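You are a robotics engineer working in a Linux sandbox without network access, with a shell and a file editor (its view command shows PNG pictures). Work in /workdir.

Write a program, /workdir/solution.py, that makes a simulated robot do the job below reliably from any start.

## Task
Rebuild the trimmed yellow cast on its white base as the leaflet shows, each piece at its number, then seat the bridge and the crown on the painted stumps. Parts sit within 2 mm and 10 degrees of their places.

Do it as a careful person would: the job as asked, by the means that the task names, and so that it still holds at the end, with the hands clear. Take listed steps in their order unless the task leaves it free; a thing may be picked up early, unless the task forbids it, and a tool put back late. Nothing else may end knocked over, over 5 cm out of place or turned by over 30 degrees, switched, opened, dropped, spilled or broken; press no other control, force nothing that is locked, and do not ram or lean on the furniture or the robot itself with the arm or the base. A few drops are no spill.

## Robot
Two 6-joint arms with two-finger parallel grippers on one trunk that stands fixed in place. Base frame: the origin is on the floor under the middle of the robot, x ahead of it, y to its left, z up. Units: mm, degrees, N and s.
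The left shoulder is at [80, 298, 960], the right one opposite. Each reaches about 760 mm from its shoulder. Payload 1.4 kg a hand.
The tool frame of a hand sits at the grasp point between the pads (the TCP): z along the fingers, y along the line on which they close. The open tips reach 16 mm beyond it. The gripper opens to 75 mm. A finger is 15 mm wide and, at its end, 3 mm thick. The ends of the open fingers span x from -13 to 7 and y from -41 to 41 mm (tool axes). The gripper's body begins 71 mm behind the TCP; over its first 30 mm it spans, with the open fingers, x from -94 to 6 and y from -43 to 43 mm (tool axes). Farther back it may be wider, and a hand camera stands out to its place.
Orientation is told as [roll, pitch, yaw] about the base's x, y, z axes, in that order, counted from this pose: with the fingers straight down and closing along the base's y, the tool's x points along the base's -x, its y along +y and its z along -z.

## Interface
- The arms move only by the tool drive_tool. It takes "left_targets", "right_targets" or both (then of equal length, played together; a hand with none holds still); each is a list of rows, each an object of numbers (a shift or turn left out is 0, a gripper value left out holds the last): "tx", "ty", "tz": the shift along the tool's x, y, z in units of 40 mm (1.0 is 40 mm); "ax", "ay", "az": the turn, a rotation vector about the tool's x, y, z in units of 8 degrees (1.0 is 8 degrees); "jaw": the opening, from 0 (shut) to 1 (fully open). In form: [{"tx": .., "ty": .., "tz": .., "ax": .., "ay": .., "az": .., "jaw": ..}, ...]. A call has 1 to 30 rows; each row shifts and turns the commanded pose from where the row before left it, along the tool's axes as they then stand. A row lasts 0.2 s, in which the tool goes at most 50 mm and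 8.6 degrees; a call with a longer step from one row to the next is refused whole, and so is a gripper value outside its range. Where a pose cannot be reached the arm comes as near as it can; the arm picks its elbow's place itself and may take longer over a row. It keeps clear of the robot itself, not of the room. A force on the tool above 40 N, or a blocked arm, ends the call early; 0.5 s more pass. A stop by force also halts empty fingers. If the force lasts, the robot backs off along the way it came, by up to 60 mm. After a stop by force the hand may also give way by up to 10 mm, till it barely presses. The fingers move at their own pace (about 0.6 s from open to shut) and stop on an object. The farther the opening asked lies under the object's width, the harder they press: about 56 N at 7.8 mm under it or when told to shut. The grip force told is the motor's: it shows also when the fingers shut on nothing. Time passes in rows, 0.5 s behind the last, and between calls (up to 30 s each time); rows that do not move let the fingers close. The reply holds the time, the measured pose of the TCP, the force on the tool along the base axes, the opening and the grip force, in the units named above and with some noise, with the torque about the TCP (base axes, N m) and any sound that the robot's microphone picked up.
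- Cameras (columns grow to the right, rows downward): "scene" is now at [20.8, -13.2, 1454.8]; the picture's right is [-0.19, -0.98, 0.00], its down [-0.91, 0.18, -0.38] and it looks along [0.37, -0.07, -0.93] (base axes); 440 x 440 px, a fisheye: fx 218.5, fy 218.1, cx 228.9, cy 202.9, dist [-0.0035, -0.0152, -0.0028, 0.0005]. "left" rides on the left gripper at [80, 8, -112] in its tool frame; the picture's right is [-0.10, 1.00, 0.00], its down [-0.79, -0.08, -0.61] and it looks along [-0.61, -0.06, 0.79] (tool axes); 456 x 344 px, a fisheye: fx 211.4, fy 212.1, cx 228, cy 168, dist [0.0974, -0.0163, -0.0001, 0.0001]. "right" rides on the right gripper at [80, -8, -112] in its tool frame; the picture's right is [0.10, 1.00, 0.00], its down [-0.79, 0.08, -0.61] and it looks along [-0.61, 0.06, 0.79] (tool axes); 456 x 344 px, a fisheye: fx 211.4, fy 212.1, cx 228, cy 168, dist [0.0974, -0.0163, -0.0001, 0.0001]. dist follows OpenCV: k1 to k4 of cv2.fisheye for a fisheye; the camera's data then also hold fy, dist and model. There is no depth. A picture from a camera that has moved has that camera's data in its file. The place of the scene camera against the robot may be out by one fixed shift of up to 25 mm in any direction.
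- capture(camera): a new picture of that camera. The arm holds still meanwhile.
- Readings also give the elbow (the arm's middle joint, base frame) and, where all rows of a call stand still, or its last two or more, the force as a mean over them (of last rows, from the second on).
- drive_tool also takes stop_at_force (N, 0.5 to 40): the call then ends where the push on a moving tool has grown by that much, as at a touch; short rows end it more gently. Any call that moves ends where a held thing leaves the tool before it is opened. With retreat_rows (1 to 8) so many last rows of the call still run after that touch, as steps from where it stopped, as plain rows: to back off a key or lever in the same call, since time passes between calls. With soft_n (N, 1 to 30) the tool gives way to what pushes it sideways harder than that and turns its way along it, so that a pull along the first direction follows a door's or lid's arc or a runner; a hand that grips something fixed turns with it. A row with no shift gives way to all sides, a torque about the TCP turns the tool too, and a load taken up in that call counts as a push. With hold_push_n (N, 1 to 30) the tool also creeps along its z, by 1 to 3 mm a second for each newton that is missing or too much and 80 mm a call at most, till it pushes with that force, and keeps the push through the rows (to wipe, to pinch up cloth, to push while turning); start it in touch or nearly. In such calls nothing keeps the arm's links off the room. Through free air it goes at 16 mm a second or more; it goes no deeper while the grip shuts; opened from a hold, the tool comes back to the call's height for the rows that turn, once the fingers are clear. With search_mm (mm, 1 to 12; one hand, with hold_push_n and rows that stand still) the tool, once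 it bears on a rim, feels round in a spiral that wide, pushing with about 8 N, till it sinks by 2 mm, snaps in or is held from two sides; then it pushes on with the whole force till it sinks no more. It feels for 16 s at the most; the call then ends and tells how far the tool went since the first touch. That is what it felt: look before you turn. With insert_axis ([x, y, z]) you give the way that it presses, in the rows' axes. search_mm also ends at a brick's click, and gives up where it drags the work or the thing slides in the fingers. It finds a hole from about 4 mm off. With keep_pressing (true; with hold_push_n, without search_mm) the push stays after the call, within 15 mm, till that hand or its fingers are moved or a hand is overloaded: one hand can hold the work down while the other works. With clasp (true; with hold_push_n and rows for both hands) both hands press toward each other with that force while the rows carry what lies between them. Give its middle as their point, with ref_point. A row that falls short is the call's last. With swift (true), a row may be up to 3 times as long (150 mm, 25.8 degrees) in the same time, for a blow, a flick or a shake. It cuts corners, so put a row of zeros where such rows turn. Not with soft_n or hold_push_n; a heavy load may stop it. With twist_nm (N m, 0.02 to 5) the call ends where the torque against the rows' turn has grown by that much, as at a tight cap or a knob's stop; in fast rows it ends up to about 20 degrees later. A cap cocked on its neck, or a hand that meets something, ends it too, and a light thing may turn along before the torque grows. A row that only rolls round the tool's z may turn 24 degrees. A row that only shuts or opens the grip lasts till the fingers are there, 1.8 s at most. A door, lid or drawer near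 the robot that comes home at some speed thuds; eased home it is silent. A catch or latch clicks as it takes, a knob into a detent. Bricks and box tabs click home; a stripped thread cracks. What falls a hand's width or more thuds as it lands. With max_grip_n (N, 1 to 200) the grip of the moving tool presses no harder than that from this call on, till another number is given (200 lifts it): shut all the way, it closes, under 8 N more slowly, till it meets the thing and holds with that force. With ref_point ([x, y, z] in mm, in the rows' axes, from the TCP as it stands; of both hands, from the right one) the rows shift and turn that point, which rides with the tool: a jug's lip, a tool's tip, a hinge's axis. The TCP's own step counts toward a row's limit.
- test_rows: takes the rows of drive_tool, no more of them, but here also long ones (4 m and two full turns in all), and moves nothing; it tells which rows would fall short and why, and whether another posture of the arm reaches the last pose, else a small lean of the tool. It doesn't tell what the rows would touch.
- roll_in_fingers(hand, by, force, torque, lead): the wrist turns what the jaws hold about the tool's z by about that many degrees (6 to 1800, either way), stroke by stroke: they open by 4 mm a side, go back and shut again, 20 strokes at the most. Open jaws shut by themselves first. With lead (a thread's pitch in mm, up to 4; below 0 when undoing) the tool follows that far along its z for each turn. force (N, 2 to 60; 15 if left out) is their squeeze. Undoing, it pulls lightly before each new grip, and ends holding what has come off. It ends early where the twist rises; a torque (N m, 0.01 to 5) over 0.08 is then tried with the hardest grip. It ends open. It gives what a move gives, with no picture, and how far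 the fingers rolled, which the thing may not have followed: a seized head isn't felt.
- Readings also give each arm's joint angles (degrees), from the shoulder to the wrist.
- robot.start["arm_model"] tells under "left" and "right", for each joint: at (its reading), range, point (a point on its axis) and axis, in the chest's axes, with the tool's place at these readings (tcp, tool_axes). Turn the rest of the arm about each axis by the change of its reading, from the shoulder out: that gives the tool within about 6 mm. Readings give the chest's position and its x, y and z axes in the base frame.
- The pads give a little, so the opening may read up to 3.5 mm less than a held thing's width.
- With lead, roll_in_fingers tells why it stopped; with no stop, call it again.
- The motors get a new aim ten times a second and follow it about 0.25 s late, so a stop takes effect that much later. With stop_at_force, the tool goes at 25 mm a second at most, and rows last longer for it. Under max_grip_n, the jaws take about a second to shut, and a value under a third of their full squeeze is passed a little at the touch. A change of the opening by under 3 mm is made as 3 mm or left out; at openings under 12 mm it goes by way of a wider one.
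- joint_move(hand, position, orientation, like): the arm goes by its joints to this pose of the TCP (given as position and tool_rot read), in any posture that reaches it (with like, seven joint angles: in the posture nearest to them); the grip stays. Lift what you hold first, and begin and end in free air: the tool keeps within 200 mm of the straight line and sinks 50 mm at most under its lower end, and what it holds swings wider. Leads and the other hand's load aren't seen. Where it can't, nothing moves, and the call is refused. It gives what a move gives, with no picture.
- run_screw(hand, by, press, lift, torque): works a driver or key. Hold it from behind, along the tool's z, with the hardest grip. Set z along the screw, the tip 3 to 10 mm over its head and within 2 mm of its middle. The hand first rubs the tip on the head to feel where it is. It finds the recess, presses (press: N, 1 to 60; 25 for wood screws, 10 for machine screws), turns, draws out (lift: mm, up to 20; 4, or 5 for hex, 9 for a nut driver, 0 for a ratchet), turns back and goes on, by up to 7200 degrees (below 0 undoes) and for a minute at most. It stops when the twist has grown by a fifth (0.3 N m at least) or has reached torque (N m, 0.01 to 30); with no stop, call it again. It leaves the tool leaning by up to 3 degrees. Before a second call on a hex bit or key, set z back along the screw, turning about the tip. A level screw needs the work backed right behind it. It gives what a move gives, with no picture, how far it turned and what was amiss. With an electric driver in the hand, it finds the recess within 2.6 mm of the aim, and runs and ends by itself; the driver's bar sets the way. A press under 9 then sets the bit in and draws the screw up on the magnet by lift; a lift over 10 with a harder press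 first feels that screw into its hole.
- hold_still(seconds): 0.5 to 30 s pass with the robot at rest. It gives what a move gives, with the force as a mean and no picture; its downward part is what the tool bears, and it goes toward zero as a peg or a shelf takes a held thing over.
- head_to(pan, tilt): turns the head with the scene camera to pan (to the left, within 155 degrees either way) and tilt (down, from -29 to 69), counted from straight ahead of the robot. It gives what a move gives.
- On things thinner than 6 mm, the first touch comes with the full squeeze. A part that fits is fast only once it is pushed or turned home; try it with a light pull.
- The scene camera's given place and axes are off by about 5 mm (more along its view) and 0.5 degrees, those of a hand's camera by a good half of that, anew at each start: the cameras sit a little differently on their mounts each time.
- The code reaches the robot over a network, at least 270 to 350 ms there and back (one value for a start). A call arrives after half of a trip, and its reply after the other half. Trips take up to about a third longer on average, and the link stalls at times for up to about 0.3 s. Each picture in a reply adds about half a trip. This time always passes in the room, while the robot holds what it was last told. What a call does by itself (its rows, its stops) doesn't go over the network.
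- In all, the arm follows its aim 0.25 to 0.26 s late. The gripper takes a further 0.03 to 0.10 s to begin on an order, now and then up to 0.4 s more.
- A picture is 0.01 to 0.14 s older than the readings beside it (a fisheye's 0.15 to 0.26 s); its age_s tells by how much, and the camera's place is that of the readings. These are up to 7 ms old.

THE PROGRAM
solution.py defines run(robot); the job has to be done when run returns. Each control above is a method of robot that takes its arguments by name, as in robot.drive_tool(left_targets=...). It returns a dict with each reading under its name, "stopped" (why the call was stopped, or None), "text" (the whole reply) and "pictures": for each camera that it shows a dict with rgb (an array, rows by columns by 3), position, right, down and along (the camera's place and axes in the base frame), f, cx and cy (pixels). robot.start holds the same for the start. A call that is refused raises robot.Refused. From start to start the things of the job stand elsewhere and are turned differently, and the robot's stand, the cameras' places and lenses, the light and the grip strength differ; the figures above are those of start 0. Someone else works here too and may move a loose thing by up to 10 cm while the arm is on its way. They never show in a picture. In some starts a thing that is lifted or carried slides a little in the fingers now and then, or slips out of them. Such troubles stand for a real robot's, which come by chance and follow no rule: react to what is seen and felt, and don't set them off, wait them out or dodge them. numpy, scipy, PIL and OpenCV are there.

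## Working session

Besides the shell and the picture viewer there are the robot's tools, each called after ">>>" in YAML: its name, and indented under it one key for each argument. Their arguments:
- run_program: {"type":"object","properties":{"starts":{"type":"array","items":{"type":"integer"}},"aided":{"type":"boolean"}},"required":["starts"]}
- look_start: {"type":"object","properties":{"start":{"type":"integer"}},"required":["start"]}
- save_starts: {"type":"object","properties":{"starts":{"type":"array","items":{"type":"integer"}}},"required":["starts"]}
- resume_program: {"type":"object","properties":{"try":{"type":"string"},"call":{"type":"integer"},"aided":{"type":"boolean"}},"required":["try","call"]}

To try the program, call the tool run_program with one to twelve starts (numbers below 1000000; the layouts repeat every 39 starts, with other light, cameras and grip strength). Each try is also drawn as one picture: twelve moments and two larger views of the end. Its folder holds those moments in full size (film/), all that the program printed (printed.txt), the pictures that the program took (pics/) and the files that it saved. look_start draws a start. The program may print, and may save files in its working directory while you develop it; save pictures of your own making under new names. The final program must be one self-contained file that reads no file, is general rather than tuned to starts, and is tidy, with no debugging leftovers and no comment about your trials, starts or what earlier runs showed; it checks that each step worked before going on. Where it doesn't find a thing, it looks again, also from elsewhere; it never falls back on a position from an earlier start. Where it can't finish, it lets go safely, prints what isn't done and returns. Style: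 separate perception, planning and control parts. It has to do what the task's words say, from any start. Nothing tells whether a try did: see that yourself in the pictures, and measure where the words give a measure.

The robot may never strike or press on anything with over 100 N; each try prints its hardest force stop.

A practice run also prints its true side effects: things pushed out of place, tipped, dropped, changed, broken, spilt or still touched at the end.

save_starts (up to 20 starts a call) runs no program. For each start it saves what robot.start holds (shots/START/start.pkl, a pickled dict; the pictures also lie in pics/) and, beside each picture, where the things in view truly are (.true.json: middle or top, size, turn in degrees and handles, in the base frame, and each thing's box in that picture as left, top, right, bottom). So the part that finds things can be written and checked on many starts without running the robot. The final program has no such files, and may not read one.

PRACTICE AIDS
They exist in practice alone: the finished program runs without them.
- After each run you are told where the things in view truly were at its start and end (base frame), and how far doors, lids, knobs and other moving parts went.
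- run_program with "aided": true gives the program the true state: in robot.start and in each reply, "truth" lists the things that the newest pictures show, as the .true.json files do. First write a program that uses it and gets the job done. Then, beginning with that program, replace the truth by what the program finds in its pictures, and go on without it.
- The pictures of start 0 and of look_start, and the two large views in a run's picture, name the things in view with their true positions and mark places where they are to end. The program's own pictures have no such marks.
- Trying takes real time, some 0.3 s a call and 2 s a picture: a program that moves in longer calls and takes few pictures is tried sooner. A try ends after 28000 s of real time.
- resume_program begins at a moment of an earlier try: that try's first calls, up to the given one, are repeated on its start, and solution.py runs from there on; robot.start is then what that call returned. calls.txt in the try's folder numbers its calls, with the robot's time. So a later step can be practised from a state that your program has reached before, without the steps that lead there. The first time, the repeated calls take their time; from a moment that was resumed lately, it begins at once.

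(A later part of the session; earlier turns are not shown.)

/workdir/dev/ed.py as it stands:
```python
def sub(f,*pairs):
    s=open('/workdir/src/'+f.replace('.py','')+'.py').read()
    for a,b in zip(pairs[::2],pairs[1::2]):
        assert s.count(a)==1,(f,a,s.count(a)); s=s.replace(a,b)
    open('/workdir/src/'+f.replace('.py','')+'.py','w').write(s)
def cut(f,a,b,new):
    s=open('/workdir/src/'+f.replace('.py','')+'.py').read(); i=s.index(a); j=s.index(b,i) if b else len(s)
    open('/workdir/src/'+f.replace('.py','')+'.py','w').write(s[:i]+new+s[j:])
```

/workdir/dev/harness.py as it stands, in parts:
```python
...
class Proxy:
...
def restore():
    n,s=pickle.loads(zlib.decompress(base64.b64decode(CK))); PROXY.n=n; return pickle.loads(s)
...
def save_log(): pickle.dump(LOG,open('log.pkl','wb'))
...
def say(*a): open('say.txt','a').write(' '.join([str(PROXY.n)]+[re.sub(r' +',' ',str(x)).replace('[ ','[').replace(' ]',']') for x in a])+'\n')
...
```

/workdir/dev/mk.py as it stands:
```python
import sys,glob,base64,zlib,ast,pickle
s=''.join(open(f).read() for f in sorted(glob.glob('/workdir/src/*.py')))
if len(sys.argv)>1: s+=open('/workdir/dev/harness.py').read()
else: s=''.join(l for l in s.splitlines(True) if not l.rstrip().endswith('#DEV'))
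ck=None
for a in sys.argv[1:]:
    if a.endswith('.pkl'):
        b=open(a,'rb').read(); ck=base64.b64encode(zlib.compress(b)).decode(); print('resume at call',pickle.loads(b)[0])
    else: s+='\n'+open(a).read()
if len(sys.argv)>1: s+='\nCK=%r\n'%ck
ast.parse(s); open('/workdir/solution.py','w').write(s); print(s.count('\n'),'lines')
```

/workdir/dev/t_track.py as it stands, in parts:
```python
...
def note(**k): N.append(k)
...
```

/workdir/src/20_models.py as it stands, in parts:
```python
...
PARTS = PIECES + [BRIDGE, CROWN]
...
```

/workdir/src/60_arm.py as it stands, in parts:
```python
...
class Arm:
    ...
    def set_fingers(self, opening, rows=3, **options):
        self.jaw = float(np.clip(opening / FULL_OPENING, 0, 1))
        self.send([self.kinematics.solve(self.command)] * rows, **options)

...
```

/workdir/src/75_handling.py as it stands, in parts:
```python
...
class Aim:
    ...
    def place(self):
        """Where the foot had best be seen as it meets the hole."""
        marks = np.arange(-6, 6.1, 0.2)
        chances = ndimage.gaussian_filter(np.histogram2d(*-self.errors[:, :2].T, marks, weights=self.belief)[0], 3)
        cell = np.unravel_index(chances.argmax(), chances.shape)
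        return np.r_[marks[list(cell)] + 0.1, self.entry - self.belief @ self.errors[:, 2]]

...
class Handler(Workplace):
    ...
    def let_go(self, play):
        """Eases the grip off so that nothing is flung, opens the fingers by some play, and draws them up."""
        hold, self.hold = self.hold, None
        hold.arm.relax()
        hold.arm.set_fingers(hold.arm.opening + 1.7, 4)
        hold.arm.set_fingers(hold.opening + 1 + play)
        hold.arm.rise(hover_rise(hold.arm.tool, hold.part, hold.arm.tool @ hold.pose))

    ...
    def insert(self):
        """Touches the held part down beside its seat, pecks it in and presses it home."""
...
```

```bash
cd /workdir && python - <<'E'
import sys; sys.path.insert(0,'dev')
from ed import *
sub('75_handling','''        hold.arm.set_fingers(hold.arm.opening + 1.7, 4)
        hold.arm.set_fingers(hold.opening + 1 + play)
''','''        hold.arm.set_fingers(0, 5, max_grip_n=2)
        note(kind='eased', was=hold.opening, now=hold.arm.opening, force=hold.arm.reply[hold.arm.hand + '_grip_force']) #DEV
        hold.arm.set_fingers(hold.opening + 2.5, 4)
        hold.arm.set_fingers(hold.opening + 1 + play, max_grip_n=self.GRIP_FORCE)
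''')
E
cat > dev/exp_one.py <<'E'
def run(robot):
    robot=Proxy(robot); t0=time.process_time()
    try:
        w,=restore()
        for part in PARTS[1:3]: w.place(part)
    except Exception: print(traceback.format_exc()[-800:])
    finally: save_log(); say('cpu',round(time.process_time()-t0),'t',robot.last.get('time'))
E
python dev/mk.py dev/exp_one.py runs/036_start6/ck_1.pkl
```

```text
resume at call 152
2776 lines
```

>>> resume_program:
  try: "036_start6"
  call: 152
  aided: true

```text
start 6: the program ran to its end; ended at 644 s after 117 calls; force stops 0; side effects: none; picture: runs/037_start6/film.png
truly, at the start (base frame, mm): white cast base middle [459.0, 69.0, 767.0], turned -67.0 degrees; red die middle [359.0, -29.0, 754.0], turned -117.0 degrees; gap piece middle [529.0, 126.0, 751.0], turned -64.0 degrees; blue die middle [356.0, -81.0, 754.0], turned 126.0 degrees; short front piece middle [325.0, 129.0, 760.0], turned -49.0 degrees; long front piece middle [518.0, -203.0, 755.0], turned 121.0 degrees; green die middle [337.0, 11.0, 754.0], turned -69.0 degrees; molar piece middle [391.0, -111.0, 745.0], turned -57.0 degrees; porcelain bridge middle [382.0, 180.0, 766.0], turned -49.0 degrees; wooden die rack middle [325.0, 129.0, 753.0], turned -49.0 degrees; cast leaflet middle [672.0, 192.0, 873.0], turned -45.0 degrees; wooden die rack middle [551.0, -6.0, 753.0], turned -50.0 degrees; bur stand middle [568.0, -165.0, 751.0], turned -45.0 degrees
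truly, at the end (base frame, mm): white cast base middle [459.0, 69.0, 767.0], turned -67.0 degrees; red die middle [461.0, 98.0, 798.0], turned -155.0 degrees; gap piece middle [452.0, 92.0, 795.0], turned -144.0 degrees; blue die middle [445.0, 86.0, 798.0], turned -133.0 degrees; long front piece middle [518.0, -203.0, 755.0], turned 121.0 degrees; green die middle [337.0, 11.0, 754.0], turned -69.0 degrees; molar piece middle [391.0, -111.0, 745.0], turned -57.0 degrees; porcelain crown middle [580.0, 18.0, 766.0], turned -50.0 degrees; wooden die rack middle [551.0, -6.0, 753.0], turned -50.0 degrees; blue polishing lens middle [615.0, -41.0, 764.0], turned -45.0 degrees; wooden die rack middle [325.0, 129.0, 753.0], turned -49.0 degrees; black sanding drum middle [634.0, -60.0, 767.0], turned -45.0 degrees; cast leaflet middle [672.0, 192.0, 873.0], turned -45.0 degrees; blue drying rack middle [653.0, -80.0, 749.0], turned -45.0 degrees; bur stand middle [568.0, -165.0, 751.0], turned -45.0 degrees
```

```bash
cd /workdir && ls && ls runs | tail -8 && cat runs/037_start6/say.txt | cut -c1-220 | head -120 && wc -l src/*.py
```

```text
dev
pics
runs
shots
solution.py
src
start0
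033_start4
034_start4
035_start4
036_start0
036_start2
036_start5
036_start6
037_start6
173 pick gap piece left tilt 0 off 0.6 tries 5 [0.3 1.1 0.2] w 14.0 13.2 sc 1.27 sank [-0.3 0. 0.5]
184 put 0 2 [0.4 1.5 0.7 0.1 0.2 -0.1] 0.5
204 pick gap piece left tilt 0 off 1.6 tries 1 [-0.4 0.1 -0.3] w 14.0 13.2 sc 1.33 sank [-0.4 0.3 -0.4]
224 in  [3.8 -3.9 11.] [-0.2 -1. 4.6] P[0.2 -0.4 0.2] P[0.4 -0.4 1.1] aim [0.7 0.1 10.9] h 0.0 [-0.4 0. 0.2]
231 check [-0.1 0.6 -0.2 0.2] 1.49
244 pick blue die left tilt 0 off 2.9 tries 1 [-0.7 0. -0.4] w 14.0 13.4 sc 1.26 sank [0.1 -0.1 1.2]
262 in  [3.3 -3.9 10.1] [-0.7 -0.3 5.1] P[-0.7 0.3 -0.1] P[-0.3 0.1 -0.2] aim [0.3 -0.1 10.2] h -0.3 [0.6 0.5 -0.3]
269 check [-0.4 0.2 0.5 0.8] 1.18
269 cpu 14 t None
   177 src/00_geometry.py
    78 src/10_kinematics.py
   237 src/20_models.py
   269 src/30_tracking.py
    94 src/35_finding.py
    91 src/40_calibration.py
   279 src/45_survey.py
    56 src/47_following.py
   108 src/50_room.py
    98 src/55_routes.py
   298 src/57_grips.py
   203 src/60_arm.py
   247 src/70_job.py
   354 src/75_handling.py
   139 src/80_run.py
  2728 total
```

```bash
cd /workdir && cat src/60_arm.py src/70_job.py
```

```text
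# ======================================================================================
# Control: one arm.
# ======================================================================================

class Arm:
    """Moves an arm along paths of joints, making up for their softness, friction and play."""

    STIFFNESS = np.array([80, 80, 80, 10, 10, 10.0])
    LAG = np.array([0.30, 0.72, 0.62, 0.55, 0.42, 0.40])
    SAG = np.array([0.0, 0.12, 0.08, -0.03, 0.0, 0.0])
    PLAY = np.array([0.24, 0.0, 0.0, 0.0, 0.05, 0.04])
    LEAST_STEP = np.array([0.18, 0.35, 0.40, 0.40, 0.32, 0.22])
    SCATTER = np.array([0.16, 0.17, 0.22, 0.17, 0.14, 0.12])

    def __init__(self, robot, hand):
        self.robot, self.hand = robot, hand
        self.calibration = Calibration(hand)
        self.kinematics = self.calibration.kinematics
        self.jaw = 1.0
        self.joints = None
        self._read(robot.start)
        self.command = self.kinematics.forward(self.motors)

    def _read(self, reply, passed=()):
        """Takes the motors' angles; the joints trail them through their play."""
        axes = Rotation.from_euler("xyz", reply[self.hand + "_tool_rot"], degrees=True).as_matrix()
        self.motors = self.kinematics.solve(make_pose(axes @ FINGERS_DOWN[:3, :3], reply[self.hand + "_position"]))
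        joints = self.motors if self.joints is None else self.joints
        for command in passed:
            joints = np.clip(joints, command - self.LAG - self.PLAY, command + self.LAG + self.PLAY)
        self.joints = np.clip(joints, self.motors - self.PLAY, self.motors + self.PLAY)
        self.opening = reply[self.hand + "_width"]
        self.reply = reply

    @property
    def tool(self):
        return self.calibration.tool(self.joints)

    @property
    def relaxed(self):
        """The command under which no joint is pulled from where it is."""
        return self.motors - self.SAG

    def reset_command(self):
        """Makes the commanded pose known again, by commanding the pose that is read."""
        command = self.kinematics.forward(self.relaxed)
        angles = Rotation.from_matrix(command[:3, :3] @ FINGERS_DOWN[:3, :3]).as_euler("xyz", degrees=True)
        try:
            self._read(self.robot.joint_move(hand=self.hand, position=command[:3, 3].tolist(), orientation=angles.tolist()))
        except self.robot.Refused:
            say('REFUSED', self.motors.round()) #DEV
            if np.abs(self.kinematics.solve(self.command) - self.motors).max() < 2:
                return
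        self.command = command

    def look(self):
        picture = Picture(self.robot.capture(camera=self.hand)["pictures"][self.hand], self.calibration.white)
        motors = self.kinematics.solve(picture.camera @ inverse(self.calibration.nominal_mount))
        self.motors, self.joints = motors, np.clip(self.joints, motors - self.PLAY, motors + self.PLAY)
        picture.joints, picture.opening = self.joints, self.opening
        picture.camera = self.calibration.camera(self.joints)
        return picture

    def send(self, commands, **options):
        """Plays commanded joints, a row each, or more where the step is too long."""
        poses = [self.command]
        for pose in self.kinematics.forward(np.asarray(commands)):
            count = int(np.max(np.divide(separation(poses[-1], pose), (48, 8.2)))) + 1
            poses += [between(poses[-1], pose, (k + 1) / count) for k in range(count)]
        for first in range(0, len(poses) - 1, 30):
            batch, rows = poses[first:first + 31], []
            for last, pose in zip(batch, batch[1:]):
                twist = to_twist(inverse(last) @ pose)
                steps = np.r_[twist[:3] / 40, np.degrees(twist[3:]) / 8].tolist()
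                rows.append(dict(zip(("tx", "ty", "tz", "ax", "ay", "az"), steps), jaw=self.jaw))
            was = self.motors #DEV
            reply = self.robot.drive_tool(**{self.hand + "_targets": rows}, **options)
            self._read(reply, () if reply["stopped"] else self.kinematics.solve(np.array(batch)))
            self.command = batch[-1]
            note(kind='send', hand=self.hand, by=sys._getframe(1).f_code.co_name, was=was, now=self.motors, commands=self.kinematics.solve(np.array(batch))) #DEV
            if 'short' in reply['text']: say('SHORT', reply['text'][reply['text'].index('short')-60:][:160]) #DEV
            if reply["stopped"]:
                self.reset_command()
                raise Trouble("the %s arm was stopped: %s" % (self.hand, reply["stopped"]))

    def led(self, path):
        """The commands that draw the joints along a path, and the one that lets them rest at its end."""
        steps = np.diff(np.vstack([self.joints, path]), axis=0)
        share = np.abs(steps).max(1, keepdims=True) / (np.abs(steps).max(1).sum() + 1e-9)
        ways = np.tanh((steps / (share + 1e-9) / 0.2) ** 3)
        ends = path[-1] + self.PLAY * ways[-1] + (self.motors - self.joints) * (1 - np.abs(ways[-1]))
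        return list(path + (self.LAG + self.PLAY) * ways + (self.motors - self.joints) * (1 - np.abs(ways)) - self.SAG), ends - self.SAG

    def paced(self, waypoints, speed):
        """Rows along straight stretches of joints, starting and ending gently; speed is in mm a row."""
        corners = np.vstack([self.joints, waypoints])
        fine = np.vstack([np.linspace(a, b, 12, endpoint=False) for a, b in zip(corners, corners[1:])] + [corners[-1:]])
        poses = self.kinematics.forward(fine)
        moves = np.linalg.norm(np.diff(poses[:, :3, 3], axis=0), axis=1)
        turns = Rotation.from_matrix(poses[1:, :3, :3] @ poses[:-1, :3, :3].transpose(0, 2, 1)).magnitude()
        way = np.r_[0, np.cumsum(np.maximum(moves / speed, np.degrees(turns) / min(7.0, speed / 3)) + 1e-9)]
        count = int(np.ceil(way[-1])) + 2
        pace = np.minimum(1, np.minimum(np.arange(1, count + 1), np.arange(count, 0, -1)) / 3)
        marks = np.cumsum(pace) / pace.sum() * way[-1]
        return np.array([np.interp(marks, way, column) for column in fine.T]).T

    def glide(self, waypoints, speed=38, rest=1):
        if np.abs(self.kinematics.solve(self.command) - self.motors).max() > 7:
            self.reset_command()
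        commands, end = self.led(self.paced(np.atleast_2d(waypoints), speed))
        self.send(commands + commands[-1:] + [end] * rest)

    def line_to(self, pose):
        return self.calibration.joints_for(np.array([between(self.tool, pose, f) for f in np.linspace(0, 1, 7)[1:]]))

    def slide(self, pose, speed=8):
        """Moves the tool straight to a pose, as far as the joints allow."""
        self.glide(np.clip(self.line_to(pose), self.kinematics.LOW, self.kinematics.HIGH), speed)

    def rise(self, height, speed=7):
        self.slide(shift(0, 0, height) @ self.tool, speed)

    def relax(self):
        self.send([self.relaxed])

    def lower(self, pose):
        """Lowers the tool gently to about a pose, until it bears on something. Returns whether it does."""
        self.slide(shift(0, 0, -2) @ pose, 4)
        while self.tool[2, 3] > pose[2, 3] - 12:
            height = self.tool[2, 3]
            self.slide(make_pose(pose[:3, :3], (*pose[:2, 3], height - 5)), 4)
            note(kind='lower',z=height-pose[2,3],moved=height-self.tool[2,3]) #DEV
            if height - self.tool[2, 3] < 1.8:
                return True
        return False

    def set_fingers(self, opening, rows=3, **options):
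        self.jaw = float(np.clip(opening / FULL_OPENING, 0, 1))
        self.send([self.kinematics.solve(self.command)] * rows, **options)

    def jacobian(self, point):
        return self.kinematics.jacobian(self.joints + self.calibration.offsets(self.joints), point)

    def load(self, force, point):
        """What to add to a command so that a point of the tool pushes down with a force (N)."""
        return np.degrees(np.degrees(self.jacobian(point)[2]) / 1000 * -force / self.STIFFNESS)

    def miss(self, pose, point):
        """The shift (mm) and the turn (degrees) that a point of the tool lacks to be at a pose."""
        change = change_between(self.tool @ shift(*point), pose @ shift(*point))
        return np.r_[change[:3], np.degrees(change[3:])]

    def small_step(self, change, point, weights, moving=(0, 0, 0, 0, 0, 0)):
        """The joints' step that best gives a point of the tool a small shift (mm) and turn (degrees).

        A joint either sticks or slips by some tenths of a degree, so only those move that help,
        besides those that are moving anyway. The first joint has too much play to be of use.
        """
        jacobian, wanted = np.asarray(weights)[:, None] * self.jacobian(point), np.asarray(weights) * change
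        best = (np.inf, np.zeros(6))
        for chosen in itertools.product((False,), *[(False, True)] * 5):
            chosen = np.logical_or(chosen, moving)
            columns, step = jacobian[:, chosen], np.zeros(6)
            step[chosen] = np.linalg.solve(columns.T @ columns + 0.05 * np.eye(chosen.sum()), columns.T @ wanted)
            doubt = np.hypot(0.7 * self.SCATTER, np.maximum(self.LEAST_STEP - np.abs(step), 0)) * (chosen & ~np.array(moving, bool))
            spread = jacobian * doubt * np.array([1, 1, 0 if any(moving) else 1, 1, 1, 1])[:, None]
            cost = ((wanted - jacobian @ step) ** 2).sum() + (spread ** 2).sum()
            if cost < best[0]:
                best = (cost, step)
        return best[1]

    def stepped(self, step):
        """The commands that draw the joints by a small step, and that let them rest there."""
        way = np.sign(step)
        rest = np.where(way == 0, self.motors, self.joints + step + self.PLAY * way) - self.SAG
        return rest + self.LAG * way, rest

    def nudge(self, change, point, weights):
        """One small step toward a shift and a turn of a point of the tool."""
        drawn, rest = self.stepped(self.small_step(change, point, weights))
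        self.send([(self.relaxed + drawn) / 2] + [drawn] * 3 + [rest])

    def peck(self, change, point, bearing):
        """Moves a point of the tool over a surface and sets it down with a light push; the shoulder does the lifting."""
        shoulder = np.eye(6)[1]
        step = self.small_step(change, point, (1, 1, 3, 0.25, 0.25, 0.25), shoulder)
        up = shoulder / self.jacobian(point)[2, 1]
        lead = np.sign(up) * self.LAG
        drawn, rest = self.stepped(step * (1 - shoulder))
        landing = rest + step * shoulder - lead
        rows = [self.relaxed + 2 * up + lead] * 2 if bearing else []
        high = step * shoulder + 2 * up + lead if bearing else 0
        self.send(rows + [drawn + high] * 2 + [rest + high] + [landing - 1.5 * up] * 2
                  + [landing + self.load(force, point) for force in (1.5, 3, 3, 3)])

    def press(self, force, point, shake=1.0):
        """Pushes down at a point of the tool, and shakes the wrist a little so that nothing jams."""
        pushing = self.relaxed + self.load(force, point)
        sways = [(0, 0, 0, *shake * size * np.array([np.cos(a), np.sin(a), np.cos(2 * a)]))
                 for a, size in zip(np.arange(8) * np.pi / 2, (1, 1, 1, 1, 0.7, 0.7, 0.4, 0.4))]
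        self.send([(self.relaxed + pushing) / 2, pushing] + [pushing + sway for sway in sways] + [pushing])


# ======================================================================================
# Control: getting to know the bench.
# ======================================================================================

class Workplace:
    """The two arms and what is known of the bench. One arm works while the other is parked."""

    READY = np.array([0.0, -12, 112, 72, 90, 0])
    PARKED = np.array([0.0, -52, 97, 47, 90, 0])

    def __init__(self, robot):
        self.robot = robot
        self.arms = [Arm(robot, hand) for hand in ("left", "right")]
        self.room = Room()
        self.active = None

    def travel(self, arm, goal, load=None):
        if self.active not in (None, arm):
            self.park(self.active)
        self.active = arm
        opening = arm.jaw * FULL_OPENING if load is None else arm.opening
        waypoints = route(arm.calibration, self.room, arm.joints, goal, opening, load)
        if waypoints is None:
            legs = [route(arm.calibration, self.room, *ends, opening, load) for ends in ((arm.joints, self.READY), (self.READY, goal))]
            note(kind='noway',state=pickle.dumps((arm.calibration,self.room,arm.joints,goal,opening,load))) if len([e for e in LOG if e['kind']=='noway'])<2 else 0; say('via ready') #DEV
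            if any(leg is None for leg in legs):
                raise Trouble("no clear way for the %s arm" % arm.hand)
            waypoints = np.vstack(legs)
        arm.glide(waypoints, 42 if load is None else 24, rest=2)

    def park(self, arm):
        self.travel(arm, self.PARKED)
        self.active = None

    def view(self, arm, ignore=None, steadiness=(1e-3, 1e-3)):
        """Takes a picture with a hand's camera; the fingers and the loose parts, but for one, may hide things in it."""
        picture = arm.look()
        parts = [(part.shape, find.pose) for part, find in self.room.loose.items() if part is not ignore]
        return View(picture, picture.camera, [(fingers(arm.opening), arm.tool)] + parts, information(*steadiness))

    def overview(self):
        """Parks the arms, and finds the base and the leaflet roughly with the head's camera."""
        for arm in self.arms:
            arm.reset_command()
            arm.glide(self.PARKED)
        for pan, tilt in ((0, 58), (20, 50), (-20, 66)):
            self.robot.head_to(pan=pan, tilt=tilt)
            picture = Picture(self.robot.capture(camera="scene")["pictures"]["scene"])
            centre = find_white_disc(picture, (500, 0), (300, 400))
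            if centre is not None:
                self.room.base = shift(*centre[:2], BENCH + BASE_HEIGHT)
                self.room.leaflet = find_leaflet([picture], centre, 300, (-90, 90))
            if self.room.leaflet is not None:
                return
        raise Trouble("the base or the leaflet is not to be seen")

    def calibrate(self):
        """Shows each arm the base, and its own fingers, until their places are known."""
        sightings, pictures = [], []
        for arm in self.arms:
            tried, own, gains = [], [], []
            for _ in range(14):
                seen = sum(s.calibration is arm.calibration for s in sightings)
                arm.jaw = 0.0 if seen > 1 and arm.calibration.fingers else 1.0
                tried.append(calibration_posture(arm.calibration, self.room, arm.jaw * FULL_OPENING, tried, seen > 1))
                self.travel(arm, tried[-1])
                own.append(arm.look())
                if arm.jaw:
                    sight_fingers(arm.calibration, own)
                own[-1].camera = arm.calibration.camera(arm.joints)
                view = View(own[-1], own[-1].camera, [(fingers(arm.opening), arm.tool)])
                fit = find_base(view, self.room.base[:3, 3], 25 if seen else 60)
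                if fit is None:
                    continue
                gains.append(white_gains(view.picture, fit.pose))
                sightings.append(Sighting(arm.calibration, view, fit))
                base, misfit = calibrate(sightings)
                self.room.leaflet = shift(*(base - self.room.base)[:3, 3]) @ self.room.leaflet
                self.room.base = base
                if sum(s.calibration is arm.calibration for s, m in zip(sightings, misfit) if m < 9) >= 7:
                    break
            else:
                raise Trouble("the %s camera does not see the base well" % arm.hand)
            arm.calibration.white = np.median(gains, 0)
            pictures += [(arm, picture.balanced(arm.calibration.white)) for picture in own]
            for owner, picture in pictures:
                picture.camera = owner.calibration.camera(picture.joints)
            leaflet = find_leaflet([p for _, p in pictures], self.room.leaflet[:3, 3], 60, heading(self.room.leaflet) + np.array([-8, 8]))
            if leaflet is not None:
                self.room.leaflet, self.room.leaflet_doubt = leaflet, 8.0 if arm is self.arms[-1] else 15.0
        for _, picture in pictures:
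            self.room.survey.add(picture)

    def survey(self, turned=0.0):
        """Looks over the bench in front of the leaflet with both hands' cameras."""
        middle = apply(inverse(self.room.leaflet), self.room.base[:3, 3])[0]
        targets = [apply(self.room.leaflet, (middle + x, y, 0)) for x, y in ((-170, -260), (-170, -90), (0, -90), (0, -270), (190, -260), (190, -90))]
        for arm in sorted(self.arms, key=lambda arm: arm is not self.active):
            arm.jaw = 0.0
            for target in targets:
                outward = unit((target - arm.kinematics.root) * [1, 1, 0])
                side = unit(apply(turn("z", turned), -0.45 * outward) + [0, 0, 1])
                joints = posture_toward(arm.calibration, self.room, target, (200, 240, 290), lambda sides: -sides @ side, 25)
                if joints is not None:
                    self.travel(arm, joints)
                    self.room.survey.add(arm.look())

    def close_view(self, point, cost):
        """A near view of a point, from the side that costs least; cost rates unit vectors toward the camera."""
        options = []
        for arm in self.arms:
            joints = posture_toward(arm.calibration, self.room, point, (100, 120, 145, 180), cost, 14)
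            if joints is not None:
                sight = arm.calibration.camera(joints)[:3, 3] - point
                options.append((cost(unit(sight)) + np.linalg.norm(sight) / 250 + 0.12 * (arm is not self.active), arm, joints))
        if not options:
            raise Trouble("no arm can look at %s" % np.round(point))
        _, arm, joints = min(options, key=lambda option: option[0])
        arm.jaw = 0.0
        self.travel(arm, joints)
        return self.view(arm, None, (2.5, 1.0))

    def recognise(self, parts, views, point):
        """The likely finds at a point, on whatever may bear a part there."""
        survey, racks = self.room.survey, self.room.survey.racks()
        on_rack, near_rack = racks[cell_of(point)], cv2.dilate(np.uint8(racks), disc(5))[cell_of(point)]
        bearers = [(True, BENCH + RACK_TOP), (False, BENCH), (False, BENCH + RACK_TOP)] if near_rack else [(False, BENCH)]
        if near_rack and not on_rack:
            bearers[:2] = bearers[1::-1]
        finds = []
        for racked, floor in bearers:
            along = survey.rack_heading(point) if racked else None
            yaws = range(0, 360, 12) if along is None else (along, along + 180)
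            finds += [find for find in identify(parts, views, point, racked, floor, yaws)
                      if find.part is not CROWN or along is None or find.pose[:2, 0] @ turn("z", along)[:2, 0] > 0]
            if max((find.score for find in finds), default=0) > 1.0:
                break
        return sorted(finds, key=lambda find: -find.score)

    def examine(self, parts, point):
        """Looks at a spot from several sides, until it is plain which of the parts lies there and how."""
        views, finds = [], []
        for count in range(4):
            sides = [unit(view.camera[:3, 3] - point) for view in views]
            face = finds[0].pose[:3, 1] if finds and parts[0].material == "yellow" else None
            if face is not None and max(abs(face @ side) for side in sides) > 0.55:
                face = None
            try:
                views.append(self.close_view(point, lambda d: np.abs(d[..., 2] - 0.65) + sum(np.maximum(d @ side - 0.4, 0) for side in sides)
                                             + (0 if face is None else 3 * np.maximum(0.7 - np.abs(d @ face), 0))))
            except Trouble:
                break
            finds = self.recognise(parts, views, point)
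            note(kind='examine',views=[(np.uint8(np.clip(v.picture.rgb,0,255)),v.camera,v.picture.opening,v.others[0][1]) for v in views[-1:]],point=point,racked=bool(finds) and finds[0].racked,finds=[(f.part.name,f.pose,f.score) for f in finds],count=count,parts=[p.name for p in parts]) #DEV
            if not finds or finds[0].score < (0.75 if count else 0.55):
                break
            point = finds[0].middle
            rivals = [find.score for find in finds if find.part is not finds[0].part or separation(find.pose, finds[0].pose)[1] > 40]
            if count and (parts[0].material != "yellow" or finds[0].score - max(rivals, default=0) > 0.08):
                break
        for view in views:
            self.room.survey.add(view.picture)
        return finds[0] if finds and finds[0].score > 0.9 else None

    def survey_around(self, point, radius):
        """Looks at the bench around a point from several sides, in place of what was known of it."""
        pictures = []
        for arm in sorted(self.arms, key=lambda arm: arm is not self.active):
            arm.jaw = 0.0
            for _ in range(3):
                sides = [unit(picture.camera[:3, 3] - point) for picture in pictures]
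                joints = posture_toward(arm.calibration, self.room, point, (190, 230, 270), lambda d: (
                    2 * np.abs(d[..., 2] - 0.85) + sum(6 * np.maximum(d @ side - 0.75, 0) for side in sides)), 30)
                if joints is not None and len(pictures) < 5:
                    self.travel(arm, joints)
                    pictures.append(arm.look())
        self.room.survey.forget(point, radius)
        for picture in pictures:
            self.room.survey.add(picture)

    def find_parts(self, middle=np.zeros(3), radius=np.inf):
        """Within a radius: keeps the finds that the survey bears out, and examines its other spots for missing parts."""
        def explains(find, material, spot):
            reach = np.linalg.norm(apply(find.pose, find.part.hull)[:, :2] - spot[:2], axis=1).min()
            return reach < (14 if material == find.part.material else 20 * (material == "porcelain"))

        def within(point, border):
            return np.linalg.norm((point - middle)[:2]) < radius - border

        room = self.room
        spots = [(material, spot) for material in ("yellow", "porcelain") for spot in room.survey.spots(material)
                 if within(spot, 0) and room.from_base(spot) > -2 and room.from_leaflet(spot) + room.leaflet_doubt > 8]
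        note(kind='spots',spots=list(spots)) #DEV
        for part, find in list(room.loose.items()):
            if within(find.middle, 15) and not any(explains(find, *spot) for spot in spots if spot[0] == part.material):
                room.lose(part, find.middle)
        while spots:
            missing = [part for part in PARTS if part not in room.loose and part not in room.seated]
            spots = [spot for spot in spots if not any(explains(find, *spot) for find in room.loose.values())
                     and any(part.material == spot[0] for part in missing)]
            room.map_heights([spot for _, spot in spots])
            if spots:
                material, spot = spots.pop(0)
                find = self.examine([part for part in missing if part.material == material], spot)
                if find:
                    room.loose[find.part] = find
        room.map_heights()

    def find_cast(self):
        """Finds the base anew, near where it was."""
        room = self.room
        for half, distances in ((40, (150, 190)), (130, (230, 280)), (130, (190, 240))):
            for arm in sorted(self.arms, key=lambda arm: arm is not self.active):
                joints = posture_toward(arm.calibration, room, room.base[:3, 3], distances, lambda sides: -sides[..., 2], 35)
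                if joints is not None:
                    self.travel(arm, joints)
                    view = self.view(arm)
                    fit = track_base(view, room.base, room.seated)
                    fit = fit if fit.support > 0.7 else find_base(view, room.base[:3, 3], half, room.seated)
                    if fit is not None:
                        room.base = shift(*fit.pose[:2, 3], BENCH + BASE_HEIGHT) @ turn("z", heading(fit.pose))
                        return
        raise Trouble("the base is not to be seen")

    def look_around(self, point):
        """Renews what is known of the bench and of the parts around a point."""
        point = np.r_[point[:2], BENCH]
        self.survey_around(point, 135)
        self.find_parts(point, 135)

    def seek(self, part):
        """Looks for a part near where it last was, then surveys the bench anew and from other sides."""
        if part in self.room.last_seen:
            self.look_around(self.room.last_seen.pop(part))
        for turns in ((40, -40), (0, 80, -80)):
            if part not in self.room.loose:
                say('survey anew') #DEV
                self.room.survey = Survey()
                self.find_cast()
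                for turned in turns:
                    self.survey(turned)
                self.find_parts()
        if part not in self.room.loose:
            raise Hopeless("the %s is not to be found" % part.name)
        return self.room.loose[part]
```

```bash
cd /workdir && cat src/75_handling.py
```

```text
# ======================================================================================
# Control: picking parts up, putting them down and seating them.
# ======================================================================================

@dataclass
class Hold:
    """A part in a hand: the grip that was meant, its pose in the tool's frame, and the opening that was read on it."""
    arm: Arm
    part: Part
    grip: np.ndarray
    pose: np.ndarray
    opening: float
    doubt: float

    @property
    def load(self):
        return apply(self.pose, self.part.hull)

    @property
    def foot(self):
        """The middle of the part's lower end, in the tool's frame."""
        return apply(self.pose, (0, 0, -self.part.foot))

    def tool_for(self, pose):
        return pose @ inverse(self.pose)


class Aim:
    """How far a held part's foot may truly be from where it is seen, given where it came to bear.

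    Places are in the seat's frame, with z the height over being home. The sight of the foot errs
    mostly along the line of sight, and a little to the near side; a landing beside the hole tells
    by how much. Now and then the part has also slid unseen.
    """

    def __init__(self, part, sight, doubt):
        self.entry, self.window = part.entry, 1.0 if part.foot else 0.75
        random, count = np.random.default_rng(0), 12000
        errors = random.normal(size=(count, 1)) * doubt * sight + random.normal(size=(count, 3)) * (0.5, 0.5, 0.4)
        kind = random.random((count, 1))
        slides = random.normal((0, 0, -1.5), (1.2, 0.6, 2.0), (count, 3))
        self.errors = 1.3 * sight + errors * np.where(kind < 0.2, 2.0, 1.0) + slides * (kind > 0.9)
        self.belief = np.ones(count) / count
        self.lead = np.zeros(2)

    @property
    def place(self):
        """Where the foot had best be seen as it meets the hole."""
        marks = np.arange(-6, 6.1, 0.2)
        chances = ndimage.gaussian_filter(np.histogram2d(*-self.errors[:, :2].T, marks, weights=self.belief)[0], 3)
        cell = np.unravel_index(chances.argmax(), chances.shape)
        return np.r_[marks[list(cell)] + 0.1, self.entry - self.belief @ self.errors[:, 2]]

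    def weigh(self, seen):
        """The belief after the foot was seen to bear somewhere."""
        true = seen + self.errors
        over = np.exp(-(np.linalg.norm(true[:, :2], axis=1) / (self.window + 0.15)) ** 4)
        height = true[:, 2] - self.entry
        on_top = np.exp(-0.5 * (height / 0.5) ** 2) / 1.25
        sunk = ((height < 0) & (true[:, 2] > -0.8)) / (self.entry + 0.8)
        belief = self.belief * (over * (0.75 * sunk + 0.25 * on_top) + (1 - over) * (0.8 * on_top + 0.02 * sunk)
                                + 0.02 * (height > 0) + 1e-4)
        return belief / belief.sum()

    def height(self, seen):
        """How high over its home the part likely is."""
        return seen[2] + self.weigh(seen) @ self.errors[:, 2]

    def well_in(self, seen):
        """Whether the part is likely so far in that it can be let go."""
        true = seen + self.errors
        return self.weigh(seen) @ ((np.linalg.norm(true[:, :2], axis=1) < self.window + 0.8) & (true[:, 2] < 0.65 * self.entry)) > 0.65

    def missed(self, seen, aimed):
        self.lead = np.clip(0.8 * self.lead + 0.3 * np.clip(aimed[:2] - seen[:2], -2, 2), -2, 2)
        self.belief = self.weigh(seen)


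class Handler(Workplace):
    GRIP_FORCE = 25.0

    def __init__(self, robot):
        super().__init__(robot)
        self.hold = None

    def sight(self, arm, find, across, up, yaw=2.0, toppled=False):
        """Looks at a loose part that may be off by those spreads, or even have toppled.

        Returns its find, and its pose as this very view has it.
        """
        view = replace(self.view(arm, find.part), shaded=True)
        if find.floor is None:
            base = self.base_in(view, self.room.base, (find.part.shape, find.pose), 3.5)
            return find, base @ inverse(self.room.base) @ find.pose
        options = []
        for reach in (0, 3 + 2 * across, 18):
            patch = Patch(find.seen_in(view), find.part.material, middle_of(np.vstack(find.lumps())), reach)
            options.append(refit(find, [view], [patch], across, up, 0.4, 0.3 if find.part is CROWN else yaw))
            seen, fit = max(options, key=lambda item: item[0].score - 0.008 * np.sum((item[0].middle - find.middle) ** 2) / across ** 2)
            if reach and seen.score > 0.8 and fit.support > 0.45:
                break
        shot(arm, view, 'sight', [(find.part, fit.pose)], score=seen.score, support=fit.support, d=change_between(find.pose, fit.pose), guess=find, first=yaw>2) #DEV
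        if seen.score < 0.55 or fit.support < 0.35 or (toppled and lies_otherwise(seen, view)):
            self.room.lose(find.part, find.middle)
            raise Trouble("the %s is not where it was" % find.part.name)
        self.room.loose[find.part] = seen
        return seen, turned_to(fit.pose, seen.pose, find.part.middle)

    def feel_floor(self, arm, find, tool, width):
        """Touches down beside a part with the open fingers, if there is room, to learn the height of what bears it."""
        if find.floor is None:
            return None
        drop = tip_heights(tool, width) - find.floor
        tool = lifted(tool, -drop)
        body, tips = self.room.clearance(lifted(tool, 4), width + PICK_PLAY, find.part)
        roomy = body > 11 and tips > 1 and arm.kinematics.margin(arm.calibration.joints_for(tool)) > 2
        if not ((roomy or drop < 3) and arm.lower(tool)):
            return None
        off = tip_heights(arm.tool, width) - find.floor + 0.3
        if off > 8:
            self.room.lose(find.part, find.middle)
            raise Trouble("the fingers do not get down beside the %s" % find.part.name)
        return off

    def pick(self, find, arm, grip):
        """Takes a part with a grip and lifts it clear."""
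        part, tool = find.part, find.pose @ grip.poses
        rise = hover_rise(tool, part, find.pose)
        arm.jaw = (grip.widths + PICK_PLAY) / FULL_OPENING
        self.travel(arm, arm.calibration.joints_for(lifted(tool, rise)))
        arm.reset_command()
        planned, (find, pose) = find, self.sight(arm, find, 5, 2.5, 5.0)
        if np.any(np.greater(separation(planned.pose, find.pose), (12, 15))):
            raise Trouble("the %s has been moved" % part.name)

        def goal():
            tool = pose @ grip.poses
            tool = turned_to(tool, arm.tool, PAD_MIDDLE) if separation(tool, arm.tool)[1] < 3.5 else tool
            return tool if find.floor is None else lifted(tool, max(0, find.floor + 0.6 - tip_heights(tool, grip.widths)))

        for _ in range(3):
            arm.slide(lifted(goal(), rise - 10))
            _, pose = self.sight(arm, find, 2.5, 2.0)
            if np.linalg.norm(arm.miss(goal(), PAD_MIDDLE)[:2]) < 3:
                break
        off = self.feel_floor(arm, find, goal(), grip.widths)
        if off is not None:
            find, pose = self.sight(arm, find.raised(off), 3, 0.5)
        arm.slide(goal(), 5)
        closing = unit(arm.tool[:3, 1] * [1, 1, 0])
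        axes = np.array([closing, np.cross(closing, (0, 0, 1)), (0, 0, 1)])
        allowed = np.array([2.0, 1.4, 1.2] if part in PIECES and lean(find.pose) < 1 else [2.0, 1.2, 0.8])
        for tries in range(9):
            _, pose = self.sight(arm, find, *((2.5, 2.0) if off is None else (1.5, 0.6)))
            miss = arm.miss(goal(), PAD_MIDDLE)
            excess = np.abs(axes @ miss[:3] / allowed).max()
            if excess < 1 + 0.15 * tries or tries == 8:
                break
            arm.nudge(miss, PAD_MIDDLE, (1, 1, 1.5, 0.25, 0.25, 0.25))
        if excess > 2.2:
            raise Trouble("the fingers do not get to the %s" % part.name)
        before = arm.tool #DEV
        arm.set_fingers(0, 7, max_grip_n=self.GRIP_FORCE)
        say('pick', part.name, arm.hand, 'tilt', round(np.degrees(np.arcsin(tool[2, 0]))), 'off', off and round(off, 1), 'tries', tries, (axes@miss[:3]).round(1), 'w', round(grip.widths, 1), arm.opening, 'sc %.2f' % find.score, 'sank', fmt(change_between(before, arm.tool))[:3]) #DEV
        self.room.lose(part, find.middle)
        if not -4 < arm.opening - grip.widths < 1.5:
            raise Trouble("the fingers do not hold the %s as meant" % part.name)
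        self.hold = Hold(arm, part, grip.poses, squared(inverse(arm.tool) @ pose, grip.poses), arm.opening, 2.5 if off is None else 1.2)
        arm.rise(13, 4)
        arm.rise(24 - 10 * (not find.racked))
        self.hold.pose = self.watch_hold(self.view(arm))

    def watch_hold(self, view, cast=None):
        """Checks the held part in a view. Returns its pose in the tool's frame."""
        hold = self.hold
        if hold.arm.opening < hold.opening - 3.5:
            raise Trouble("the %s has left the fingers" % hold.part.name)
        bodies = [] if cast is None else [(cast_shape(tuple(self.room.seated)), cast)]
        local = in_frame(replace(view, shaded=True), hold.arm.tool, bodies)
        fit, score, slid = track_held(local, hold.part, hold.pose, -hold.arm.tool[2, :3])
        shot(hold.arm, view, 'held', [(hold.part, hold.arm.tool @ fit.pose)], cast=cast, seated=list(self.room.seated), score=score, support=fit.support, held=hold.pose, d=change_between(hold.pose, fit.pose)) #DEV
        if slid:
            say('slid', fmt(change_between(hold.pose, fit.pose))) #DEV
            hold.pose, hold.doubt = fit.pose, 2.5
        return fit.pose

    def let_go(self, play):
        """Eases the grip off so that nothing is flung, opens the fingers by some play, and draws them up."""
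        hold, self.hold = self.hold, None
        hold.arm.relax()
        hold.arm.set_fingers(0, 5, max_grip_n=2)
        note(kind='eased', was=hold.opening, now=hold.arm.opening, force=hold.arm.reply[hold.arm.hand + '_grip_force']) #DEV
        hold.arm.set_fingers(hold.opening + 2.5, 4)
        hold.arm.set_fingers(hold.opening + 1 + play, max_grip_n=self.GRIP_FORCE)
        hold.arm.rise(hover_rise(hold.arm.tool, hold.part, hold.arm.tool @ hold.pose))

    def put_down(self, pose):
        """Sets the held part on the bench at a pose, and takes the hand's weight off it before letting go."""
        hold, arm = self.hold, self.hold.arm
        rest, pose = pose, poised(hold.part, pose)
        self.travel(arm, arm.calibration.joints_for(lifted(hold.tool_for(pose), 28)), hold.load)
        arm.reset_command()
        self.watch_hold(self.view(arm))
        hold.pose = squared(hold.pose, hold.grip)
        arm.slide(lifted(hold.tool_for(pose), 7))
        if not arm.lower(hold.tool_for(shift(*(arm.tool @ hold.pose - pose)[:2, 3], 0) @ pose)):
            raise Trouble("the %s does not meet the bench" % hold.part.name)
        point = hold.load[apply(arm.tool, hold.load)[:, 2].argmin()]
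        free = lifted(turned_to(arm.tool, hold.tool_for(pose), point), 1.3)
        for tries in range(6):
            miss = arm.miss(free, point)
            if abs(miss[2]) < 0.9 + 0.1 * tries and np.linalg.norm(miss[3:5]) < 0.6 + 0.1 * tries:
                break
            arm.nudge(miss, point, (0.1, 0.1, 1, 1, 1, 0.1))
        find = Find(hold.part, rest).moved_to(arm.tool @ hold.pose)
        say('put', round(lean(pose)), tries, fmt(change_between(pose, arm.tool @ hold.pose)), miss[2].round(1)) #DEV
        self.let_go(PICK_PLAY - 2)
        self.room.loose[find.part] = find
        self.room.map_heights()
        self.sight(arm, find, 3, 2.5, 5.0, toppled=True)

    def base_in(self, view, guess, body, play):
        """The base's pose as a view has it, in which one more body may hide it."""
        fit = follow_base(in_frame(view, np.eye(4), [body]), guess, self.room.seated, play)
        note(kind='base', support=fit.support, evidence=fit.evidence, d=change_between(guess, fit.pose)) #DEV
        if fit.support < 0.5:
            shot(self.active, view, 'lost', [], cast=guess, seated=list(self.room.seated), support=fit.support) #DEV
            raise BaseMoved("the base is not where it was")
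        return fit.pose

    def watch_seat(self, base, play=2.5):
        """Looks at the held part and the base. Returns the base's pose as this view has it, and the part's in the tool."""
        hold, view = self.hold, self.view(self.hold.arm)
        base = self.base_in(view, base, (hold.part.shape, hold.arm.tool @ hold.pose), play)
        return base, self.watch_hold(view, base)

    def approach_seat(self, beside):
        """Brings the held part to just over a place beside its seat. Returns what watch_seat does."""
        hold, arm, part = self.hold, self.hold.arm, self.hold.part
        hover = Planner.SEAT_HOVER + part.foot - part.seat[2, 3]
        over = self.room.base @ part.seat @ shift(*beside, hover)
        self.travel(arm, arm.calibration.joints_for(hold.tool_for(over)), hold.load)
        arm.reset_command()
        base, held = self.watch_seat(self.room.base, 4.0)
        if separation(base, self.room.base)[0] > 6:
            self.room.base = shift(*base[:2, 3], BENCH + BASE_HEIGHT) @ turn("z", heading(base))
        for height in (part.entry + 13, part.entry + 4):
            for _ in range(3):
                before, goal = hold.pose, part.seat @ shift(*beside, height)
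                arm.slide(base @ goal @ inverse(held), 6)
                base, held = self.watch_seat(base)
                miss = arm.miss(base @ goal @ inverse(held), hold.foot)
                if np.linalg.norm(miss[:2]) < 3 and np.linalg.norm(miss[3:]) < 2.5 and hold.pose is before:
                    break
        return base, held

    def insert(self):
        """Touches the held part down beside its seat, pecks it in and presses it home."""
        hold, arm, part = self.hold, self.hold.arm, self.hold.part
        beside = landing_beside(part, self.room.seated)
        base, held = self.approach_seat(beside)

        def seen():
            return apply(inverse(base @ part.seat) @ arm.tool @ held, (0, 0, -part.foot)) + [0, 0, part.foot]

        sight = unit((inverse(base @ part.seat) @ arm.tool)[:3, :3] @ (hold.foot - arm.calibration.mount[:3, 3]))
        aim, aimed, bearing, pose = Aim(part, sight, hold.doubt), np.r_[beside, part.entry], False, hold.pose
        line = '' #DEV
        first = base
        for _ in range(12):
            if np.any(np.greater(separation(first, base), 5)):
                break
            arm.peck(arm.miss(base @ part.seat @ shift(*aimed + [*aim.lead, 0]) @ inverse(held), hold.foot), hold.foot, bearing)
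            base, held = self.watch_seat(base)
            if hold.pose is not pose:
                aim, pose = Aim(part, sight, hold.doubt), hold.pose
            bearing = True
            line += ' %s' % seen().round(1) #DEV
            if aim.height(seen()) < part.entry - 1.0:
                for force in (6, 11, 16):
                    before = seen()[2]
                    arm.press(force, hold.foot)
                    base, held = self.watch_seat(base)
                    line += ' P%s' % seen().round(1) #DEV
                    if force > 6 and (aim.height(seen()) < 0.8 or before - seen()[2] < 0.4):
                        break
                if aim.well_in(seen()):
                    say('in', line, 'aim', aim.place.round(1), 'h %.1f' % aim.height(seen()), fmt(to_twist(inverse(base @ part.seat) @ arm.tool @ held))[3:]) #DEV
                    return self.let_go(RELEASE_PLAY - 1)
                aim.missed(seen(), seen())
                arm.relax()
                arm.rise(aim.place[2] + 3 - seen()[2], 4)
                base, held = self.watch_seat(base)
                bearing = False
            else:
                aim.missed(seen(), aimed)
            aimed = aim.place
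        say('out', line) #DEV
        raise Stuck("the %s does not go in" % part.name)

    def side_view(self, part, others=()):
        """A near, low view of a part's seat, from another side than the other views."""
        seat = self.room.base @ part.seat
        point = apply(seat, (0, 0, 4))
        sides = [unit(view.camera[:3, 3] - point) for view in others]
        return self.close_view(point, lambda d: 2 * np.abs(d[..., 2] - 0.5) + 0.7 * np.maximum(0.7 + d @ seat[:3, 1], 0)
                               + sum(2 * np.maximum(d @ side - 0.5, 0) for side in sides))

    def push_home(self, part):
        """Presses on top of a part in its seat with the shut fingers."""
        room, corners = self.room, part.shape.corners
        top = np.r_[0, 0, corners[np.linalg.norm(corners[:, :2], axis=1) < 6, 2].max()]
        tools = upright_tool(*(a.ravel() for a in np.meshgrid(np.arange(0, 360, 15), np.arange(-40, 21, 8))))
        points = np.c_[np.clip(-40 * tools[:, 2, 0], -5, 6), np.zeros(len(tools)), np.full(len(tools), 16.0)]
        tools[:, :3, 3] = apply(room.base @ part.seat, top) - np.einsum("nij,nj->ni", tools[:, :3, :3], points)
        costs = reach_costs([arm.calibration for arm in self.arms], tools, (0, 25)) + 2 * (1 + tools[:, 2, 2])
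        add_crowding(room, part, costs, tools, np.zeros(len(tools)), -0.5, 2.5)
        index, best = np.unravel_index(costs.argmin(), costs.shape)
        if not np.isfinite(costs[index, best]):
            raise Trouble("no hand can press on the %s" % part.name)
        arm, tool, base = self.arms[index], inverse(room.base) @ tools[best], room.base
        arm.jaw = 0.0
        self.travel(arm, arm.calibration.joints_for(lifted(base @ tool, 25)))
        arm.reset_command()
        for height in (12, 7):
            base = follow_base(self.view(arm), base, set_in_order(room.seated + [part]), 3).pose
            arm.slide(lifted(base @ tool, height))
        if arm.lower(base @ tool):
            arm.press(12, points[best], 0.6)
            arm.relax()
        arm.rise(25)

    def check_seat(self, part):
        """Makes sure that a part sits right, pressing it home if it is high; else it counts as loose again."""
        room, views, pushes = self.room, [], 0
        while True:
            views.append(self.side_view(part, views))
            offset, score = fit_seated(views, room.base, part, room.seated)
            shot(self.active, views[-1], 'check', [(part, room.base @ part.seat @ offset)], cast=room.base, seated=list(room.seated), score=score, d=to_twist(offset)) #DEV
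            say('check', fmt(to_twist(offset))[2:], round(score, 2)) #DEV
            if sits_right(offset, score, 1.8 if pushes else 1.1):
                room.seated = set_in_order(room.seated + [part])
                return
            if len(views) > 1:
                if not sits_right(offset, score, part.entry - 1, 15) or pushes == 2:
                    break
                self.push_home(part)
                views, pushes = [], pushes + 1
        room.seated = [other for other in room.seated if other is not part]
        room.lose(part, (room.base @ part.seat)[:3, 3])
        if sits_right(offset, score, np.inf, 180):
            room.loose[part] = Find(part, room.base @ part.seat @ offset, floor=None)
```

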